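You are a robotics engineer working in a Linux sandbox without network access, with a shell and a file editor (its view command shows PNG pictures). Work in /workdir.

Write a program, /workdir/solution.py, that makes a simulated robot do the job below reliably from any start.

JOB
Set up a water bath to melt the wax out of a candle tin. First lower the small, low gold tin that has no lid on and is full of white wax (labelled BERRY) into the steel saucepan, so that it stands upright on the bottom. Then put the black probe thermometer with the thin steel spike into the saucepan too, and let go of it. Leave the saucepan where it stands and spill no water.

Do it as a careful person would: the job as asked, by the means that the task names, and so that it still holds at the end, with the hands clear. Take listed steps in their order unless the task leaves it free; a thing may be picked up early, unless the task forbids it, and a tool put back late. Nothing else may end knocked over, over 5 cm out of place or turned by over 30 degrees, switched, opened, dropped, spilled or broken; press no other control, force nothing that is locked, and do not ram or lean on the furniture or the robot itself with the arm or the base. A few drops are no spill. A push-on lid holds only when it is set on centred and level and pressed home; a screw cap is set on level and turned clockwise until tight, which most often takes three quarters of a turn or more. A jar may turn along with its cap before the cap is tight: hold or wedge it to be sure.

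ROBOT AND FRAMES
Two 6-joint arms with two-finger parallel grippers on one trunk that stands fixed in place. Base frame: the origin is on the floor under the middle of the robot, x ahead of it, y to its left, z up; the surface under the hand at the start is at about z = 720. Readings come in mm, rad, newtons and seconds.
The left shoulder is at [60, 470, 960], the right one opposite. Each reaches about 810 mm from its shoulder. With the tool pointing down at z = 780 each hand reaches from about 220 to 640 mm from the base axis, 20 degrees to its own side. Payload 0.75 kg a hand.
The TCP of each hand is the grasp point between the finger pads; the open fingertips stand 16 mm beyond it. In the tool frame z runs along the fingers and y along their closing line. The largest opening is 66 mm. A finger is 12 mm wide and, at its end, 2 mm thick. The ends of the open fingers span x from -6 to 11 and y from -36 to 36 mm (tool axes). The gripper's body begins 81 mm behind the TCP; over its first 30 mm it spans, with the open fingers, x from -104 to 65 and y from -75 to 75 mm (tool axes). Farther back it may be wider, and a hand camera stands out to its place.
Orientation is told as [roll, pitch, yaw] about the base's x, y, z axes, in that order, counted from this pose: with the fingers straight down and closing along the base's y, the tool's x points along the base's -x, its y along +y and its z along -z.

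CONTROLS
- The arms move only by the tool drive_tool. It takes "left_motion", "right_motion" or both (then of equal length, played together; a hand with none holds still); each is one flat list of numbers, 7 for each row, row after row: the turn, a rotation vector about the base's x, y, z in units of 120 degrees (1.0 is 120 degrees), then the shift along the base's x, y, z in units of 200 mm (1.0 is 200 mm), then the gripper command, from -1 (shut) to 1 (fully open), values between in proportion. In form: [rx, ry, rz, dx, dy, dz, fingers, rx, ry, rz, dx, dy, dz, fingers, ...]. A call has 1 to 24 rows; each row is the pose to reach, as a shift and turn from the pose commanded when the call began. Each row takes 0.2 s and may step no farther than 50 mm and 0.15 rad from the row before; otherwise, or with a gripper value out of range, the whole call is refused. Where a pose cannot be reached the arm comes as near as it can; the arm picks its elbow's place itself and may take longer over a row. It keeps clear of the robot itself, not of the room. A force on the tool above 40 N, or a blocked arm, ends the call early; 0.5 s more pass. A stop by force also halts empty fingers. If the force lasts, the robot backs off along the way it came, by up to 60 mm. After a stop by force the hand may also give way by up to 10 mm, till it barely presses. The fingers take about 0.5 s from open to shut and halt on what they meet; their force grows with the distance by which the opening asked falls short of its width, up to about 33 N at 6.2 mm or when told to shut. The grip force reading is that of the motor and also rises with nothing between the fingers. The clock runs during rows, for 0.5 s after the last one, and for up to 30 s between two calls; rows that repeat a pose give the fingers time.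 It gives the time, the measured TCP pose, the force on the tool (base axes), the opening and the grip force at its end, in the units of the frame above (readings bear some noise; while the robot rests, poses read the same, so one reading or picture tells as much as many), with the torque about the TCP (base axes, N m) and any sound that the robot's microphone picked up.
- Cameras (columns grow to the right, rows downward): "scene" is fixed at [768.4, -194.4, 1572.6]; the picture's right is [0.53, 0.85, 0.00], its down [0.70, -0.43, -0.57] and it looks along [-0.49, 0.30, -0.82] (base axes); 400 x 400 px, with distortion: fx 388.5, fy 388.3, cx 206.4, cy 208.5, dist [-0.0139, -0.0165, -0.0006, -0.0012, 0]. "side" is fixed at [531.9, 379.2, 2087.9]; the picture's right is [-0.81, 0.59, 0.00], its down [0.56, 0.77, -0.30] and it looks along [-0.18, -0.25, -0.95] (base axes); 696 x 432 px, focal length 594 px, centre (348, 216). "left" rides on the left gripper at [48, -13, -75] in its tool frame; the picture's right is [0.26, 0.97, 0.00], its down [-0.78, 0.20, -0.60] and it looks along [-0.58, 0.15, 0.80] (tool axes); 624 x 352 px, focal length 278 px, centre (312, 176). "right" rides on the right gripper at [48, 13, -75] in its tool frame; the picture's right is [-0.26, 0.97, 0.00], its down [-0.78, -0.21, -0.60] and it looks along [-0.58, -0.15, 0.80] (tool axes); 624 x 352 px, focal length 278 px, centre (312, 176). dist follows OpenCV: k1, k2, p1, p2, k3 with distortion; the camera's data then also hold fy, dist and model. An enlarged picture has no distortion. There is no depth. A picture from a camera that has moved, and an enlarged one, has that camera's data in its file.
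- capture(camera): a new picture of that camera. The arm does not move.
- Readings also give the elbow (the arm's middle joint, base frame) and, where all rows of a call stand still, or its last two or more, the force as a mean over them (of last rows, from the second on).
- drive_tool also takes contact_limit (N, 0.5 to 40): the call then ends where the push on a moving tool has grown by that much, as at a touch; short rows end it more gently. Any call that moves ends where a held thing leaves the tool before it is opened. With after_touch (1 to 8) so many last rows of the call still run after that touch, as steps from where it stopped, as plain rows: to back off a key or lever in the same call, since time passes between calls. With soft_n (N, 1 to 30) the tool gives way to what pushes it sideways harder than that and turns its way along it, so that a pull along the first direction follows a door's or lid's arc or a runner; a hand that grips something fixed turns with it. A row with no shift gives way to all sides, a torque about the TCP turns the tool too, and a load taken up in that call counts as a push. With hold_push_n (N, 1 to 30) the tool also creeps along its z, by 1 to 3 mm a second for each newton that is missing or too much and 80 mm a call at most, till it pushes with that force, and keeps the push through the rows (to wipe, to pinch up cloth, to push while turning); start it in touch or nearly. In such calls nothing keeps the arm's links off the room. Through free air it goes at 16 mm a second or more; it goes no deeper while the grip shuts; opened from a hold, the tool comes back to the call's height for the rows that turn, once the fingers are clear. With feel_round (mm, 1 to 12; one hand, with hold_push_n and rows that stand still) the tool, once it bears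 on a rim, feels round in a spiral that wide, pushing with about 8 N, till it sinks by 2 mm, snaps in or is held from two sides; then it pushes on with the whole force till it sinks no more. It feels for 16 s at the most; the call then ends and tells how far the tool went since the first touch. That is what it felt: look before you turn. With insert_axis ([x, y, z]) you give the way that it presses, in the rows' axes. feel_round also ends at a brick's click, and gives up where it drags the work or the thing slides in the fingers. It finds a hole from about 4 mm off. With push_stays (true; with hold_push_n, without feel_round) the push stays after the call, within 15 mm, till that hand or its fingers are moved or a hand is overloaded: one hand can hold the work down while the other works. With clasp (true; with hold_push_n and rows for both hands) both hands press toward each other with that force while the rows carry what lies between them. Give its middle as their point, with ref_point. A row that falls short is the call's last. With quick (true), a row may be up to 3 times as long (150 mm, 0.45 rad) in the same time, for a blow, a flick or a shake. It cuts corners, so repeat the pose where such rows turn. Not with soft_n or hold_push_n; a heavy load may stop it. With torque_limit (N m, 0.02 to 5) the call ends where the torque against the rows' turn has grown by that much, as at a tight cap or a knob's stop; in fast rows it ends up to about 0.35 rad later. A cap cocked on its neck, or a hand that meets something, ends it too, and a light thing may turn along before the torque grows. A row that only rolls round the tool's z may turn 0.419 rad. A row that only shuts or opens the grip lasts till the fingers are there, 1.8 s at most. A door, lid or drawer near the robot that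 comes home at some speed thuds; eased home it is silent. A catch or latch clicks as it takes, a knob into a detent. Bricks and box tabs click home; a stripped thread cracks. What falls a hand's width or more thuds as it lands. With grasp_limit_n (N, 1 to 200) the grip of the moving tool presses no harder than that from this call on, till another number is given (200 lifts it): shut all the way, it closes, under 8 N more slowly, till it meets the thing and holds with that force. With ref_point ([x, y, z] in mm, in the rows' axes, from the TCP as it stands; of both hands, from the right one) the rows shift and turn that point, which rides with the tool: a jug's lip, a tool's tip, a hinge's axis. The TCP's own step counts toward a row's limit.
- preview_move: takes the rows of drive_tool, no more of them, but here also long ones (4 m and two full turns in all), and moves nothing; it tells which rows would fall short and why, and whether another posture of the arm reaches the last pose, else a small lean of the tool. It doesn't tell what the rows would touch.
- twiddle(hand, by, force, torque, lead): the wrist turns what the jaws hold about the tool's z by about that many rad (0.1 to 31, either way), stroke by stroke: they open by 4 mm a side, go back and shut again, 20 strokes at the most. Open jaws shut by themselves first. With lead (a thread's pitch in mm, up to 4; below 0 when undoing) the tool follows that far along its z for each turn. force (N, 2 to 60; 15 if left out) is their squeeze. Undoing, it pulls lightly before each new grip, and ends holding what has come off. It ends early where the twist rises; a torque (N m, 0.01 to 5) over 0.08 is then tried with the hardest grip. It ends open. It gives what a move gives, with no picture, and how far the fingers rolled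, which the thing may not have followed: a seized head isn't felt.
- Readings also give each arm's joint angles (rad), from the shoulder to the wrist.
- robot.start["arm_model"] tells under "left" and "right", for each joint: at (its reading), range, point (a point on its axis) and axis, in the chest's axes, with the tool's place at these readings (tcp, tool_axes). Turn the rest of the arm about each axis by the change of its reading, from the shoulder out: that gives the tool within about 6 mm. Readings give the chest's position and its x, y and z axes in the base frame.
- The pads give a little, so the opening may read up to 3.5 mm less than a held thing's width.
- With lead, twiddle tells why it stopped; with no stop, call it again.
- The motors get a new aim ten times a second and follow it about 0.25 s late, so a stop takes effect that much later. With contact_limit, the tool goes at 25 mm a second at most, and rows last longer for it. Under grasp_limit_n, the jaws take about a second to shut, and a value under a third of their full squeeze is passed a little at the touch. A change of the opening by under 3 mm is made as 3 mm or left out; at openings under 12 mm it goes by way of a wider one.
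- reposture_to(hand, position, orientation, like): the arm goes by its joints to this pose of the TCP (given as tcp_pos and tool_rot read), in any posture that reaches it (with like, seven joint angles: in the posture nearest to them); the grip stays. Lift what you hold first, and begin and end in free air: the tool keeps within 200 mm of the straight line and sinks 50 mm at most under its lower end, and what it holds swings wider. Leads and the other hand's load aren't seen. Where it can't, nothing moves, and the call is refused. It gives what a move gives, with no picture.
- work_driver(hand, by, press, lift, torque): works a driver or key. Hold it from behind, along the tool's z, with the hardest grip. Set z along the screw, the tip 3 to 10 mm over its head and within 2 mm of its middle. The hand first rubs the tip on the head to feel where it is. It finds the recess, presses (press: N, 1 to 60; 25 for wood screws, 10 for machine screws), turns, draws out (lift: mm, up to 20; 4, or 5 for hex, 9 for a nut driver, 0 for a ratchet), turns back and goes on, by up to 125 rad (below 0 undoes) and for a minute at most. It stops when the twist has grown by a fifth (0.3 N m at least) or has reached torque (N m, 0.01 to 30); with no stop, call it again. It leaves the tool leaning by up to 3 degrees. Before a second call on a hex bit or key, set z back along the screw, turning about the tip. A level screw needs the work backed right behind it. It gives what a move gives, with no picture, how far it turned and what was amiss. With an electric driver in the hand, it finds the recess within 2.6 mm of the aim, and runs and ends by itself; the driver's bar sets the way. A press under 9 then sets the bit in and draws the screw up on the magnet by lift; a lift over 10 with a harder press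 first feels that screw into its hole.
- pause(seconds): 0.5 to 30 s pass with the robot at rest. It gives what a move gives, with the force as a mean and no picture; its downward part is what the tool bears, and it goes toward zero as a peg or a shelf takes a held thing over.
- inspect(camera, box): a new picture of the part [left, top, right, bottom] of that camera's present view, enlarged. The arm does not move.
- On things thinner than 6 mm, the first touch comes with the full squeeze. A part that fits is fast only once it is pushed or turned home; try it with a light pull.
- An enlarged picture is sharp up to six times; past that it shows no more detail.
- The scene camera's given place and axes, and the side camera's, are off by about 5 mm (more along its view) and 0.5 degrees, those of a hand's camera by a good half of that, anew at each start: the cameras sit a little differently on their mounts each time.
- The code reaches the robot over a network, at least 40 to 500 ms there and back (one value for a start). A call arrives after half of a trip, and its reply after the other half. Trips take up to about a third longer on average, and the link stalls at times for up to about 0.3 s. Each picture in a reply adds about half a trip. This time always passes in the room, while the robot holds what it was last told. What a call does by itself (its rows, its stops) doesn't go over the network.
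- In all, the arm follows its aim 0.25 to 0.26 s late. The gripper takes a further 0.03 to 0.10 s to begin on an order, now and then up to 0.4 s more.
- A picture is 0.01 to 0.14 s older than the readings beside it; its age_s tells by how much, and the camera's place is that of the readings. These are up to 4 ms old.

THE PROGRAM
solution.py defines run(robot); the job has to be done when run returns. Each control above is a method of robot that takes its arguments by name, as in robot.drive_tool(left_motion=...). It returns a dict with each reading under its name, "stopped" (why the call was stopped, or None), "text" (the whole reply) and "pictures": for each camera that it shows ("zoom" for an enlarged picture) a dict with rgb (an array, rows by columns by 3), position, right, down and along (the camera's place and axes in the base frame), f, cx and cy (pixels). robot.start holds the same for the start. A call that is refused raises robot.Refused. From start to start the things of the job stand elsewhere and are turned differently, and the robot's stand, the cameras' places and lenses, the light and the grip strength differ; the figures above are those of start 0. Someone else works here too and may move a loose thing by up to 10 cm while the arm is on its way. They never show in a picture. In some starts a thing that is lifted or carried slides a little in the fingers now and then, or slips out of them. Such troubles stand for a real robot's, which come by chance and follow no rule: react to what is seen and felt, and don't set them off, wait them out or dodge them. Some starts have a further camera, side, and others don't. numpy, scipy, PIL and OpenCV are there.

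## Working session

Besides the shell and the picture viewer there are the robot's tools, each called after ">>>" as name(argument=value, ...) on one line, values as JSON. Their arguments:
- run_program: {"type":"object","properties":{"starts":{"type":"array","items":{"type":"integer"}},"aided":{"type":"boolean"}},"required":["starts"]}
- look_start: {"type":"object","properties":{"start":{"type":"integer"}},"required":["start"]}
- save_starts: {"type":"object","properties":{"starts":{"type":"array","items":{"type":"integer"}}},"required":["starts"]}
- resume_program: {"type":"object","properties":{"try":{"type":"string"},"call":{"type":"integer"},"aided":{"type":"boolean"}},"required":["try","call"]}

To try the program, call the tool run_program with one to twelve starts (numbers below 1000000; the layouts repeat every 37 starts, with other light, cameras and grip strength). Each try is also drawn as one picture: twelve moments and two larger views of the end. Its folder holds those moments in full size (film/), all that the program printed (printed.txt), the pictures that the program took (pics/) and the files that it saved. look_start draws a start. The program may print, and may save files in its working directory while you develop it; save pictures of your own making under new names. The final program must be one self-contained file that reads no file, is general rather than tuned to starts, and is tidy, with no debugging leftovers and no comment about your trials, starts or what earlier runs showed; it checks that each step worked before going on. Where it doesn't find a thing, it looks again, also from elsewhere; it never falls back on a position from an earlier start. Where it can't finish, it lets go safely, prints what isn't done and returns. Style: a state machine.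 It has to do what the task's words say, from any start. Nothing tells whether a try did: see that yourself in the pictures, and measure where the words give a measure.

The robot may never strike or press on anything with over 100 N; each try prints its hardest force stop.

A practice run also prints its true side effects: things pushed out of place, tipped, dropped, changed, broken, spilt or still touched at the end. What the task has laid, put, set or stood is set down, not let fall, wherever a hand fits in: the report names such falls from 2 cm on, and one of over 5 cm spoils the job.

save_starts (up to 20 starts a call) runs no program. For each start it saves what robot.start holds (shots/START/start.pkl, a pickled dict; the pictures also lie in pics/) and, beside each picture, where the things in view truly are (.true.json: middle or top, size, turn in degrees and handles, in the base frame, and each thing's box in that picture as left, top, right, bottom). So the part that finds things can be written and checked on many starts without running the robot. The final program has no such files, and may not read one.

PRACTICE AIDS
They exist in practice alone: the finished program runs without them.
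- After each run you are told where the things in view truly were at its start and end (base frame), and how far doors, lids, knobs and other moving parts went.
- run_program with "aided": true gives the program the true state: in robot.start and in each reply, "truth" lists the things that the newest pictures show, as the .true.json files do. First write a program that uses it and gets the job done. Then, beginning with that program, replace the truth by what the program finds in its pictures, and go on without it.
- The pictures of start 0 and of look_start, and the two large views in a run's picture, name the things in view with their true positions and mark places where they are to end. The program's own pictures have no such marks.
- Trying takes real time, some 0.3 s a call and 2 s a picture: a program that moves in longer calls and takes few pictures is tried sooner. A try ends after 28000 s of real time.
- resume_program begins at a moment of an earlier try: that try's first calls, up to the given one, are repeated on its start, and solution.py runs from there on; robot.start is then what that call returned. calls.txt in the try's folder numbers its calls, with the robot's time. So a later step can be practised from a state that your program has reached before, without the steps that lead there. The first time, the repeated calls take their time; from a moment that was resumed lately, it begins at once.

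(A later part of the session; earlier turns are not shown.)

```bash
cd /workdir && cat src/c_arm.py src/d_plan.py; cat src/z_dev.py
```

```text
# ---------------------------------------------------------------- arms

UPPER_ARM, FOREARM, WRIST_TO_TCP = 305.9, 300.0, 200.0
CROSSING_HEIGHT = TABLE + 165    # of the TCP, clear of the pan and the stand
HEADINGS = np.arange(24) * 15 * DEG
MOST_FRICTION = 7.0              # N, of the upward force that is read without any touch
NEVER = 1e6                      # the cost of what cannot be done


def beyond(value, easy, limit):
    """A cost that is 0 up to easy, grows to 1 at limit, and forbids what lies past it."""
    share = np.maximum((value - easy) / (limit - easy), 0)
    return np.where(share > 1, NEVER, share ** 2)


def lean_and_yaw(axes):
    """Split a tool's orientation into a turn about the vertical and then a lean (rotation vector)."""
    across = np.cross(-UP, axes[:, 2])
    lean = across / np.sinc(np.arccos(np.clip(-axes[2, 2], -1, 1)) / np.pi)
    return lean, bearing((turn(-lean) @ axes @ TOOL_DOWN)[:, 0])


class Arm:
    """One arm. Its readings are corrected by skew, the tilt between the hand as read and as it truly
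    is, which is learnt from upright things in its camera and turns with the arm's first joint."""

    def __init__(self, robot, name, readings):
        self.robot, self.name, self.readings = robot, name, readings
        self.shoulder = np.add(readings["chest position"], readings["arm_model"][name]["point"][1])
        self.skew, self.skew_doubt = np.zeros(3), 3.5 * DEG
        self.asked_opening = FULL_OPENING
        self.sinking_force = 0.0         # what the joints' friction reads as while the hand comes down freely
        self.stops = 0                   # by force; the slip of a load leaves the fingers shut and is not counted
        self.rest = Pose(self.shoulder + [240, 0, 70], TOOL_DOWN)
        self.mount, self.calibrated = None, False
        self.calibrate(readings["pictures"][name])

    @property
    def opening(self):
        return self.readings[self.name + "_opening"]

    @property
    def upward_force(self):
        return self.readings[self.name + "_force"][2]

    @property
    def tool(self):
        at = np.array(self.readings[self.name + "_tcp_pos"], float)
        axes = Rotation.from_euler("xyz", self.readings[self.name + "_tool_rot"]).as_matrix() @ TOOL_DOWN
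        return Pose(at, self.correction(at) @ axes)

    def correction(self, at):
        return yawed(bearing(at - self.shoulder)) @ turn(self.skew) @ yawed(-bearing(at - self.shoulder))

    def as_read(self, tool):
        return Pose(tool.at, np.swapaxes(self.correction(tool.at), -1, -2) @ tool.axes)

    def calibrate(self, picture):
        nominal = self.as_read(self.tool).inverse() @ camera_of(picture)
        mount = true_mount(picture, nominal, self.opening)
        self.mount, self.calibrated = mount or nominal, mount is not None

    def look(self, hidden=()):
        reply = self.robot.capture(camera=self.name)
        self.readings.update(reply)
        picture, tool = reply["pictures"][self.name], self.tool
        if not self.calibrated and self.opening > FULL_OPENING - 2:
            self.calibrate(picture)
        fingers = [tool.points(solid) for solid in finger_solids(self.opening)]
        return View(picture, tool @ self.mount, fingers + list(hidden))

    def learn_tilt(self, seen, error):
        """Put the tilt error (a rotation vector) of a thing that stands level down to the hand."""
        at = self.tool.at
        self.skew = self.skew - yawed(-bearing(at - self.shoulder)) @ error
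        self.skew_doubt = max(0.7 * self.skew_doubt, 1.5 * DEG)
        return Pose(at + turn(-error) @ (seen.at - at), turn(-error) @ seen.axes)

    def solids(self):
        """Rough outlines of the links and the hand, to blank them out of the fixed cameras' pictures."""
        tool, elbow = self.tool, np.array(self.readings[self.name + "_elbow"], float)
        wrist, ball = tool.points([0, 0, -WRIST_TO_TCP]), 55 * np.vstack([np.eye(3), -np.eye(3)])
        body = list(product((-104, 65), (-75, 75), (-81, -130))) + [(0, 0, -WRIST_TO_TCP)]
        return [np.vstack([self.shoulder + ball, elbow + ball]), np.vstack([elbow + ball, wrist + ball]),
                tool.points(body)] + [tool.points(solid) for solid in finger_solids(self.opening)]

    def strain(self, tools):
        """The cost of the arm's posture for each of these tool poses, by how near its limits it comes."""
        axes = self.as_read(tools).axes
        along = axes[..., 2]
        wrist = tools.at - WRIST_TO_TCP * along - self.shoulder
        span = np.linalg.norm(wrist, axis=-1)
        hinge = unit(np.cross(UP, wrist))
        bend = np.arccos(np.clip((UPPER_ARM ** 2 + span ** 2 - FOREARM ** 2) / (2 * UPPER_ARM * span), -1, 1))
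        rise = np.arcsin(wrist[..., 2] / span) + bend
        elbow = UPPER_ARM * (np.cos(rise)[..., None] * np.cross(hinge, UP) + np.sin(rise)[..., None] * UP)
        forearm = unit(wrist - elbow)
        wrist_hinge = unit(np.cross(forearm, along))
        pitch, roll, spin = (np.arccos(np.clip(np.sum(a * b, -1), -1, 1)) for a, b in
                             ((forearm, along), (hinge, wrist_hinge), (wrist_hinge, axes[..., 1])))
        return (6 * beyond(span, 535, 598) + beyond(-rise, -16 * DEG, -9.2 * DEG) + beyond(-pitch, -0.7, -0.3)
                + beyond(roll, 0.4, 1.2) + beyond(spin, 1.2, 2.8))

    def vantage(self, target, distance, yaw):
        """An easy pose, with about this yaw, that has target in the clear between the fingers, or None."""
        outward = unit(np.cross(target - self.shoulder, UP))
        ways = list(product((0, 10, 20, 30), HEADINGS))
        axes = np.array([turn(lean * DEG * outward) @ yawed(yaw + away) @ TOOL_DOWN for lean, away in ways])
        tools = Pose(target - axes @ [-0.3 * distance - 30, 0, distance], axes)
        costs = self.strain(tools) + [(lean / 15) ** 2 + 2 * wrap(away) ** 2 for lean, away in ways]
        return tools[costs.argmin()] if costs.min() < NEVER / 10 else None

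    def drive(self, shifts, turns):
        grip, height = 2 * self.asked_opening / FULL_OPENING - 1, self.tool.at[2]
        rows = np.hstack([np.divide(turns, 120 * DEG), np.divide(shifts, 200), np.full((len(shifts), 1), grip)])
        reply = self.robot.drive_tool(**{self.name + "_motion": rows.ravel().tolist()})
        self.readings.update(reply)
        if self.tool.at[2] < height - 12:
            self.sinking_force = min(self.upward_force, MOST_FRICTION)
        self.stops += reply["stopped"] is not None and self.opening > 5
        return reply["stopped"] is None

    def fingers(self, opening):
        self.asked_opening = opening
        return self.drive(np.zeros((3, 3)), np.zeros((3, 3)))

    def nudge(self, shift):
        return self.drive([shift], [np.zeros(3)])

    def path(self, start, goal, step):
        """Poses from start to goal, at most step apart, turning the way that the wrist allows."""
        ends = []
        for pose in (start, goal):
            lean, yaw = lean_and_yaw(pose.axes)
            azimuth = bearing(pose.at - self.shoulder)
            ends.append(np.concatenate([pose.at, lean, [azimuth + wrap(yaw - azimuth)]]))
        way = ends[1] - ends[0]
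        count = int(max(np.linalg.norm(way[:3]) / step, (np.linalg.norm(way[3:6]) + abs(way[6])) / 0.12)) + 1
        rows = np.linspace(ends[0], ends[1], count + 1)
        return Pose(rows[:, :3], turn(rows[:, 3:6]) @ yawed(rows[:, 6]) @ TOOL_DOWN)

    def glide(self, goal, step):
        """Ask for the move from the present pose to goal."""
        path = self.path(self.as_read(self.tool), self.as_read(goal), step)
        for first in range(0, len(path.at) - 1, 22):
            rows = path[first + 1:first + 23]
            if not self.drive(rows.at - path.at[first], turn_of(rows.axes @ path.axes[first].T)):
                return False
        return True

    def miss(self, goal):
        """How far the tool is from goal, in place and in angle."""
        tool = self.tool
        return np.linalg.norm(goal.at - tool.at), np.linalg.norm(turn_of(goal.axes @ tool.axes.T))

    def move(self, goal, within=10.0, step=35.0):
        """Go to goal; the soft joints fall short, so ask again for what is left. False if it was stopped."""
        for _ in range(3 if within > 5 else 7):
            shift, angle = self.miss(goal)
            if shift < within and angle < (1.2 + 0.4 * within) * DEG:
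                break
            if not self.glide(goal, step):
                return False
        return True

    def descend(self, goal, within):
        """Come down to goal; False if the hand meets something on the way.
        Its height matters little, so the joints are spared from turning back for it."""
        for _ in range(6):
            if not self.glide(goal, 12) or self.upward_force > MOST_FRICTION + 4:
                return False
            along = goal.axes[:, 2]
            short = (goal.at - self.tool.at) @ along
            if -8 < short < 3:
                goal = goal.shifted(-short * along)
            shift, angle = self.miss(goal)
            if shift < within and angle < 2 * DEG:
                break
        return True

    def sink(self, depth):
        """Go down in short steps, by depth at most. If the hand meets something, ease off it and say so."""
        floor = self.tool.at[2] - depth
        for _ in range(int(depth / 3) + 8):
            height = self.tool.at[2]
            if height < floor + 0.8:
                break
            if not self.nudge(-np.clip(height - floor, 1.5, 3) * UP):
                return True
            push = self.upward_force - self.sinking_force
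            if push > 4 and height - self.tool.at[2] < 1.2:
                self.nudge(min(push / 2, 6) * UP)
                return True
        return False

    def travel(self, goal, height, within=10.0):
        """Rise to height, cross over to goal and come down on it. False if it was stopped."""
        return (self.move(self.tool.raised_to(height)) and self.move(goal.raised_to(height), max(within, 15))
                and self.move(goal, within))

    def back_off(self, distance):
        tool = self.tool
        self.move(tool.shifted(-distance * tool.axes[:, 2]), step=15)

    def park(self):
        """Go to the side, out of the way of the other arm and of the cameras. False if already there."""
        if self.miss(self.rest)[0] < 40:
            return False
        self.travel(self.rest, CROSSING_HEIGHT, 30)
        return True


# ---------------------------------------------------------------- planning

STAND_FRONT, STAND_UNDERSIDE, STAND_TOP = 178.0, 772.0, 835.0
MAP_MIDDLE, MAP_HALF, MAP_STEP = np.array([420.0, 0.0, TABLE]), 420.0, 4.0
RELAY_COST = 3.0
WIDE_OPENING = {Tin: FULL_OPENING, Probe: 50.0}
NARROW_OPENING = {Tin: FULL_OPENING, Probe: 29.0}


def approach_opening(thing, pose):
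    return WIDE_OPENING[thing] - 14 * thing.is_aloft(pose)


def hand_points(opening):
    """Points on the outside of the fingers, the camera and the gripper's body, in the tool frame."""
    points = [(x, sign * (opening / 2 + y), z) for sign in (1, -1) for z, xs, y in (
        (FINGERTIP, (-2, 10), 4.5), (-12, (-12, 14), 16), (-35, (-21, 17), 22), (-58, (-29, 20), 27)) for x in xs]
    points += [(x, y, -66) for x in (45, 65) for y in (-25, 25)]
    points += [(x, y, -81) for x in (-104, -70, -35, 0, 35, 65) for y in (-75, 75)]
    return np.array(points + [(x, y, -81) for x in (-104, 65) for y in (-37, 0, 37)], float)


def body_points(thing):
    if thing is Tin:
        return circle(TIN_RADIUS, 0, 12)
    return np.array([(s - PROBE_GRIP, y, 0) for s in (0, 40, 80) for y in (-10, 10)]
                    + [(s - PROBE_GRIP, 0, 0) for s in (110, 140, 170, PROBE_LENGTH)], float)


def half_chord(radius, offset):
    return np.sqrt(radius ** 2 - offset ** 2)


def leaning_poses(pan, offset, heading, run, inside=True, tip_down=True):
    """Poses of the thermometer leaning on the rim, along a line that passes the pan's axis by offset.
    Its low end lies run beyond the rim, on the pan's bottom or else on the table."""
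    rim = -half_chord(PAN_LIP, offset) if inside else half_chord(PAN_OUTER, offset)
    end, under_end, under_rim = (Probe.TIP, 2.0, PROBE_AXIS) if tip_down else (Probe.REAR, 6.0, 2.0)
    height = PAN_FLOOR * inside + under_end
    slope = np.arctan2(PAN_RIM - height, run) + np.arcsin(under_rim / np.hypot(PAN_RIM - height, run))
    axes = turn(slope[:, None] * ACROSS) @ yawed(0.0 if tip_down else np.pi)
    foot = np.stack([rim + run, offset, np.full_like(run, height)], -1)
    return Pose(pan.at, yawed(heading)) @ Pose(foot - axes @ end, axes)


def leaning_families(pan):
    """All the ways in which the thermometer may come to lean on the pan, one array of poses for each kind."""
    for inside, tip_down in product((True, False), repeat=2):
        offset, heading, run = combinations(np.arange(-63, 64, 3.5), np.arange(144) * 2.5 * DEG,
                                            np.arange(115 if tip_down else 55, 172, 4))
        fit = run < half_chord(PAN_LIP, offset) + half_chord(PAN_INNER, offset) if inside else run > 0
        yield leaning_poses(pan, offset[fit], heading[fit], run[fit], inside, tip_down)


def holds(thing):
    """Ways to hold a thing, as tool poses in its frame, with their costs."""
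    if thing is Tin:
        ways = product((0,), (0, -5, 5, -10, 10, -15, 15, -25, 25, -35, 35, -45, 45), (0, -4, 4))
        grip, depth = np.array([0, 0, 14.0]), 5.0
    else:
        ways = product((0, 180), (-35, -25, -14, -7, 0, 7, 14, 21), (0, -5, 5, -10, 10, -15, 15))
        grip, depth = np.array([0, 0, PROBE_AXIS]), 6.5
    tips, poses, costs = hand_points(WIDE_OPENING[thing]), [], []
    for yaw, pitch, roll in ways:
        axes = Rotation.from_euler("zxy", [yaw, roll, -pitch], degrees=True).as_matrix() @ TOOL_DOWN
        pose = Pose(grip - axes @ [PAD, 0, FINGERTIP - depth], axes)
        poses.append(pose.shifted(max(0.0, -pose.points(tips)[:, 2].min()) * UP))
        costs.append((pitch / 10) ** 2 + (roll / 5) ** 2 if thing is Tin
                     else ((pitch - 9) / 14) ** 2 + (roll / 7) ** 2 + 2 * (yaw != 0))
    return Pose.stack(poses), np.array(costs)


class World:
    """Where the things were last seen, and which parts of the table are bare."""

    def __init__(self):
        self.where = {}
        self.room = None
        self.setbacks = []               # arms, and grips at which they did not get a thing

    def map_table(self, views):
        """How far each place is from the table's edge and from clutter; the job's things are kept apart."""
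        bare = cluttered = False
        for view in views:
            for thing, pose in self.where.items():
                for solid in thing.solids(12.0):
                    view.hide(pose.points(solid))
            _, channels = view.from_above(MAP_MIDDLE, MAP_HALF, MAP_STEP)
            roughness = cv2.morphologyEx(np.nan_to_num(channels), cv2.MORPH_GRADIENT, np.ones((5, 5))).max(-1)
< truncated lines 302-334 >
...le, to blank it out of a view of what lies under it."""
        return [self.where[Pan].points(Pan.handle(3.0))] if Pan in self.where else []

    def handle_line(self):
        return self.where[Pan].points([[PAN_OUTER + 15, 0, 75], [HANDLE_END - 15, 0, 82]])

    def from_overhangs(self, points, underside=-np.inf):
        """How far points are from the pan's handle, taken down to the table, and the stand, down to underside."""
        pan, height, handle = self.where[Pan], points[..., 2], self.handle_line()[:, :2]
        return np.minimum(np.max([points[..., 0] - STAND_FRONT, height - STAND_TOP, underside - height], 0),
                          np.maximum(segment_distance(points[..., :2], *handle) - 18, height - pan.at[2] - PAN_RIM))

    def clearance(self, points, carried, underside=-np.inf):
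        """How far points are from the overhangs, and from the pan and the other thing, taken down to the table."""
        pan = self.where[Pan]
        flat, height = points[..., :2], points[..., 2] - pan.at[2]
        wall = np.abs(np.linalg.norm(flat - pan.at[:2], axis=-1) - (PAN_OUTER + PAN_INNER) / 2)
        gaps = [self.from_overhangs(points, underside),
                np.maximum(wall - (PAN_OUTER - PAN_INNER) / 2, height - PAN_RIM)]
        if carried is not Tin and Tin in self.where:
            tin = self.where[Tin].at
            gaps.append(np.maximum(np.linalg.norm(flat - tin[:2], axis=-1) - TIN_RADIUS,
                                   points[..., 2] - tin[2] - TIN_HEIGHT))
        if carried is not Probe and Probe in self.where:
            ends = self.where[Probe].points([Probe.REAR, Probe.TIP])[:, :2]
            gaps.append(np.maximum(segment_distance(flat, *ends) - 8, height - 2 * PROBE_AXIS))
        return np.min(gaps, 0)

    def hand_cost(self, arm, tools, thing, opening):
        """The cost of each tool pose for the arm's posture, there and above, and for its clearance."""
        cost = arm.strain(tools) + 0.3 * arm.strain(tools.shifted(70 * UP))
        open_ = cost < NEVER / 10
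        gap = self.clearance(tools[open_].points(hand_points(opening)), thing, STAND_UNDERSIDE).min(-1)
        cost[open_] += 4 * beyond(-gap, -20, -2)
        return cost

    def way_out(self, arm, thing, hold):
        """The least level shift after which nothing overhangs the hand's load."""
        load = arm.tool.points(hold.local(body_points(thing)))
        if self.from_overhangs(load).min() > 12:
            return np.zeros(3)
        shifts = np.pad(square_grid(90, 10).reshape(-1, 2), ((0, 0), (0, 1)))
        tools, loads = Pose(arm.tool.at + shifts, np.tile(arm.tool.axes, (len(shifts), 1, 1))), load + shifts[:, None]
        gap = np.minimum(self.clearance(loads, thing), self.room_at(loads) + 10).min(-1)
        costs = np.linalg.norm(shifts, axis=1) + 8 * np.maximum(20 - gap, 0) + 5 * arm.strain(tools)
        return shifts[costs.argmin()]

    def crossing_height(self, arm, goal, thing, hold):
        """The lowest height at which the hand and its load get to goal well clear of everything."""
        load = hold.local(body_points(thing))
        for height in np.arange(TABLE + 60, CROSSING_HEIGHT, 15):
            path = arm.path(arm.tool.raised_to(height), goal.raised_to(height), 12)
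            points = path.points(np.vstack([load, hand_points(arm.opening)]))
            gap = min(self.clearance(points, thing).min(), points[..., 2].min() - TABLE - 10)
            if gap > 18 and self.room_at(path.points(load)).min() > 10:
                return height
        return CROSSING_HEIGHT

    def places_in_pan(self, thing):
        """Poses in which the thing may rest in the pan, with their costs."""
        pan = self.where[Pan]
        if thing is Tin:
            off, side, yaw = combinations((12, 18, 24), HEADINGS[::2], HEADINGS)
            spots = pan.at + off[:, None] * (yawed(side) @ AHEAD) + PAN_FLOOR * UP
            return Pose(spots, yawed(yaw)), (24 - off) / 8
        offset, heading, spare = combinations(np.arange(-28, 29, 4), HEADINGS, (9, 5))
        poses = leaning_poses(pan, offset, heading, half_chord(PAN_LIP, offset) + half_chord(PAN_INNER - spare, offset))
        line = poses.points(np.linspace(Probe.REAR, Probe.TIP, 40))[..., :2]
        off, to_tin = (np.linalg.norm(line - other.at[:2], axis=-1).min(-1) for other in (pan, self.where[Tin]))
        to_handle = np.linalg.norm(line[:, 0] - pan.points(PAN_OUTER * AHEAD)[:2], axis=-1)
        return poses, ((off / 32) ** 2 + (9 - spare) / 2.5 + 2 * beyond(TIN_RADIUS - to_tin, -18, -5)
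                       + beyond(-to_handle, -60, -30))

    def places_on_table(self, thing, arms):
        """Free places that all these arms come near: poses by place and heading, with their costs."""
        spots = np.pad(square_grid(260, 20).reshape(-1, 2), ((0, 0), (0, 1))) + MAP_MIDDLE
        near = np.max([np.linalg.norm((spots - arm.shoulder)[:, :2], axis=1) for arm in arms], 0) < 645
        beside_pan = np.linalg.norm((spots - self.where[Pan].at)[:, :2], axis=1) > PAN_OUTER
        spots = spots[near & beside_pan & (self.room_at(spots) > 20)]
        shape = (len(spots), len(HEADINGS))
        poses = Pose(np.broadcast_to(spots[:, None], shape + (3,)), np.broadcast_to(yawed(HEADINGS), shape + (3, 3)))
        points = poses.points(body_points(thing))
        gap = np.minimum(self.room_at(points), self.clearance(points, thing)).min(-1)
        return poses, 3 * beyond(-gap, -55, -12)

    def blindness(self, arm, tools, target):
        """From 0 to 1, how much the pan's handle hides target from a hand that comes down to these poses."""
        sight = np.linspace(tools.points([arm.mount.at, arm.mount.at - [0, 0, 65]]), target, 16)
        return np.clip((40 - segment_distance(sight, *self.handle_line()).min(0)) / 25, 0, 1).mean(-1)

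    def count_setbacks(self, arm, tools):
        """For each tool pose, how often this arm has failed with much the same one."""
        return sum((np.linalg.norm(tools.at - grip.at, axis=-1) < 30) & (np.sum(tools.axes * grip.axes, (-2, -1)) > 2.7)
                   for who, grip in self.setbacks if who is arm)

    def pick_costs(self, arm, thing, ways):
        """For each hold, the cheapest frame of the thing (the round tin has many) to take it by, and its cost.
        The arm errs most along its reach, so the fingers, which barely span the tin, had better close across it."""
        seen = self.where[thing]
        poses = Pose.stack([Pose(seen.at, yawed(yaw)) for yaw in HEADINGS] if thing is Tin else [seen])
        tools, opening = poses[:, None] @ ways, approach_opening(thing, seen)
        beside = np.array([[PAD, sign * (opening / 2 + 14), FINGERTIP] for sign in (1, -1)])
        crowding = np.clip(1 - self.room_at(tools.points(beside)) / 12, 0, 1).sum(-1)
        costs = self.hand_cost(arm, tools, thing, opening) + 0.7 * crowding
        costs += 5 * self.blindness(arm, tools, seen.at + thing.middle * UP) + self.count_setbacks(arm, tools) ** 2 / 2
        if thing is Tin:
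            costs += np.cos(bearing(tools.axes[..., 1]) - bearing(seen.at - arm.shoulder)) ** 2
        return poses[costs.argmin(0)], costs.min(0)

    def place_costs(self, arm, thing, places, costs, ways):
        """The cost of setting the thing down, for each place and each hold."""
        total = np.full(costs.shape + (len(ways.at),), NEVER)
        fit = costs < NEVER / 10
        total[fit] = costs[fit][:, None] + self.hand_cost(arm, places[fit][:, None] @ ways, thing,
                                                          NARROW_OPENING[thing])
        return total

    def best_place_in_pan(self, arm, thing, hold):
        """The best place for a thing that is in the hand, sparing needless turns; None if there is none."""
        places, costs = self.places_in_pan(thing)
        turning = np.linalg.norm(turn_of(places.axes @ hold.axes @ arm.tool.axes.T), axis=-1)
        total = self.place_costs(arm, thing, places, costs + 0.2 * turning, Pose.stack([hold]))[:, 0]
        return places[total.argmin()] if total.min() < NEVER / 10 else None

    def plan(self, thing, arms):
        """The next carry: into the pan, or to a place on the table from which it can be taken there."""
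        ways, way_costs = holds(thing)
        in_pan, in_pan_costs = self.places_in_pan(thing)
        picks = {arm: self.pick_costs(arm, thing, ways) for arm in arms}
        finish = {arm: self.place_costs(arm, thing, in_pan, in_pan_costs, ways) + way_costs for arm in arms}
        options = []
        for arm in arms:
            total = finish[arm] + picks[arm][1]
            place, way = np.unravel_index(total.argmin(), total.shape)
            options.append(Carry(total.min(), arm, picks[arm][0][way], ways[way], in_pan[place], True))
        if all(option.cost > RELAY_COST for option in options):
            spots, spot_costs = self.places_on_table(thing, arms)
            if spot_costs.size:
                there = {arm: self.place_costs(arm, thing, spots, spot_costs / 2, ways) for arm in arms}
                onward = np.min([(there[arm] + finish[arm].min(0)).min(-1) for arm in arms], 0)
                if thing is Tin:
                    onward = onward.min(1, keepdims=True)
                for arm in arms:
                    total = there[arm] + onward[..., None] + picks[arm][1] + way_costs + RELAY_COST
                    spot, heading, way = np.unravel_index(total.argmin(), total.shape)
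                    options.append(Carry(total.min(), arm, picks[arm][0][way], ways[way], spots[spot, heading], False))
        return min((option for option in options if option.cost < NEVER / 10), key=lambda o: o.cost, default=None)


@dataclass
class Carry:
    cost: float
    arm: Arm
    source: Pose                 # the thing where it is taken
    hold: Pose                   # the tool in the thing's frame
    place: Pose                  # the thing where it is set down
    into_pan: bool
    tries: int = 0
    may_press: bool = False      # it is seen to have no buttons underneath




# ---- dev hook
import pickle, time, traceback
np.set_printoptions(precision=1, suppress=True, linewidth=170)
_log = open("log.txt", "w"); _n = [0]; _job = [None]; _views = []; _moves = []
def L(*a): print(*a, file=_log, flush=True)
_init = View.__init__
def _vi(self, picture, camera=None, hidden=()):
    _init(self, picture, camera, hidden); self.rgb = picture["rgb"]; _n[0] += 1; self.n = _n[0]
    _views.append(({k: v for k, v in picture.items()}, self.camera.at, self.camera.axes, [np.array(h) for h in hidden]))
    self.im = np.ascontiguousarray(np.asarray(self.rgb)[:, :, ::-1]).copy(); self.im[np.isnan(self.channels[..., 0]), 0] = 130; cv2.imwrite("o%03d.jpg" % self.n, self.im)
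View.__init__ = _vi
_bf = best_fit; _fe = fit_edges; _all = []; _calls = []
def fit_edges(*a):
    f = _fe(*a); _all.append(f); return f
def best_fit(view, thing, starts, spread, *a, **k):
    _all.clear(); starts = list(starts); f = _bf(view, thing, starts, spread, *a, **k)
    if not starts: L('  no starts'); return f
    g = f or max(_all, key=lambda x: x.support)
    _calls.append((view.n, thing.__name__, [(s.at, s.axes) for s in starts], list(spread), (g.pose.at, g.pose.axes), bool(f)))
    m = thing.edges(g.pose.local(view.camera.at))
    for u in view.project(g.pose.points(m[:, :3])):
        if np.all(np.abs(u) < 5000): cv2.circle(view.im, tuple(np.round(u * 16).astype(int)), 14, (0, 255, 0) if f else (0, 0, 255), -1, cv2.LINE_AA, 4)
    cv2.imwrite("o%03d.jpg" % view.n, view.im)
    L("  fit o%03d %s %s sup %.2f seen %.2f" % (view.n, thing.name[:5], "ok" if f else "NO", g.support, g.seen), g.pose.at, "d", g.pose.at - starts[0].at, "n", g.pose.axes[:2, 2] / DEG, "yaw %.0f" % (g.pose.yaw / DEG))
    return f
_dr = Arm.drive; DROP = None; _left = [0]
def _drive(self, shifts, turns, *a, **k):
    if DROP and _seq[-1] in ("bring", "set_down") and _job[0].thing.__name__ == DROP and _job[0].carry.into_pan and _left[0] >= 0:
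        _left[0] -= len(shifts)
        if _left[0] < 0:
            m = len(shifts) + _left[0] + 1; _dr(self, shifts[:m], turns[:m]); L("    TEST OPENING at", self.tool.at); print("test opening at", self.tool.at, "from pan %.0f" % _job[0].world.from_pan(self.tool.at))
            self.asked_opening = self.opening + 9; _dr(self, np.zeros((1, 3)), np.zeros((1, 3))); self.asked_opening = 0.0; _dr(self, np.zeros((3, 3)), np.zeros((3, 3)))
            return False
    r0 = {k: v for k, v in self.readings.items() if k.startswith(self.name)}; t0 = self.tool; ok = _dr(self, shifts, turns, *a, **k); t1 = self.tool; r = self.readings
    L("    %s t%.0f cmd" % (self.name[0], r["t"]), np.array(shifts[-1]), np.array(turns[-1]) / DEG, "got", t1.at - t0.at, turn_of(t1.axes @ t0.axes.T) / DEG, "at", t1.at, "F", np.round(r[self.name + "_force"]).astype(int), "op %.1f" % self.opening, r["stopped"] or "")
    _moves.append((self.name, np.array(shifts), np.array(turns), r0, {k: v for k, v in r.items() if k.startswith(self.name)}, r['stopped']))
    return ok
Arm.drive = _drive
_seq = []
def _wrap(name):
    f = getattr(Job, name)
    def g(self):
        c = self.carry; _seq.append(name); _job[0] = self
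        L("== %s t%.0f" % (name, self.readings["t"]), *([c.arm.name, self.to_do and self.thing.name, "cost %.1f" % c.cost, "src", c.source.at, "hold", c.hold.at, turn_of(c.hold.axes @ TOOL_DOWN) / DEG] + (["place", c.place.at, "%.0f" % (c.place.yaw / DEG)] if c.place else []) + ["skew", c.arm.skew / DEG] if c else []))
        r = f(self)
        if name == "finish":
            odd = [s for s in _seq if s not in ("survey", "plan", "view_pan", "approach", "grasp", "bring", "set_down", "release", "check_pan", "finish")]
            print("t%.0f" % self.readings["t"], "surveys", _seq.count("survey"), "approaches", _seq.count("approach"), "grasps", _seq.count("grasp"), *odd)
        return r
    setattr(Job, name, g)
for _name in "survey search plan view_pan approach grasp bring set_down release put_back lost recover check_pan finish".split(): _wrap(_name)
_main = run
def run(robot):
    if not {"scene", "left", "right"} <= set(robot.start.get("pictures", {})) or "arm_model" not in robot.start:
        st = robot.start; st.setdefault("arm_model", {'left': {'point': [[60.0, 470.0, -48.0], [60.0, 470.0, 0.0]]}, 'right': {'point': [[60.0, -470.0, -48.1], [60.0, -470.0, 0.0]]}}); pics = dict(st.get("pictures", {}))
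        for cam in ("scene", "side", "left", "right"):
            try: r = robot.capture(camera=cam); pics.update(r["pictures"]); st.update(r)
            except robot.Refused: pass
        st["pictures"] = pics; print("resumed", sorted(pics))
    _left[0] = int(np.random.default_rng(int(robot.start['pictures']['scene']['rgb'].sum())).integers(9, 27))
    try: _main(robot)
    except Exception: L(traceback.format_exc()); raise
    finally: pickle.dump({"views": _views, "calls": _calls, "moves": _moves, "model": robot.start["arm_model"]}, open("views.pkl", "wb"))
```

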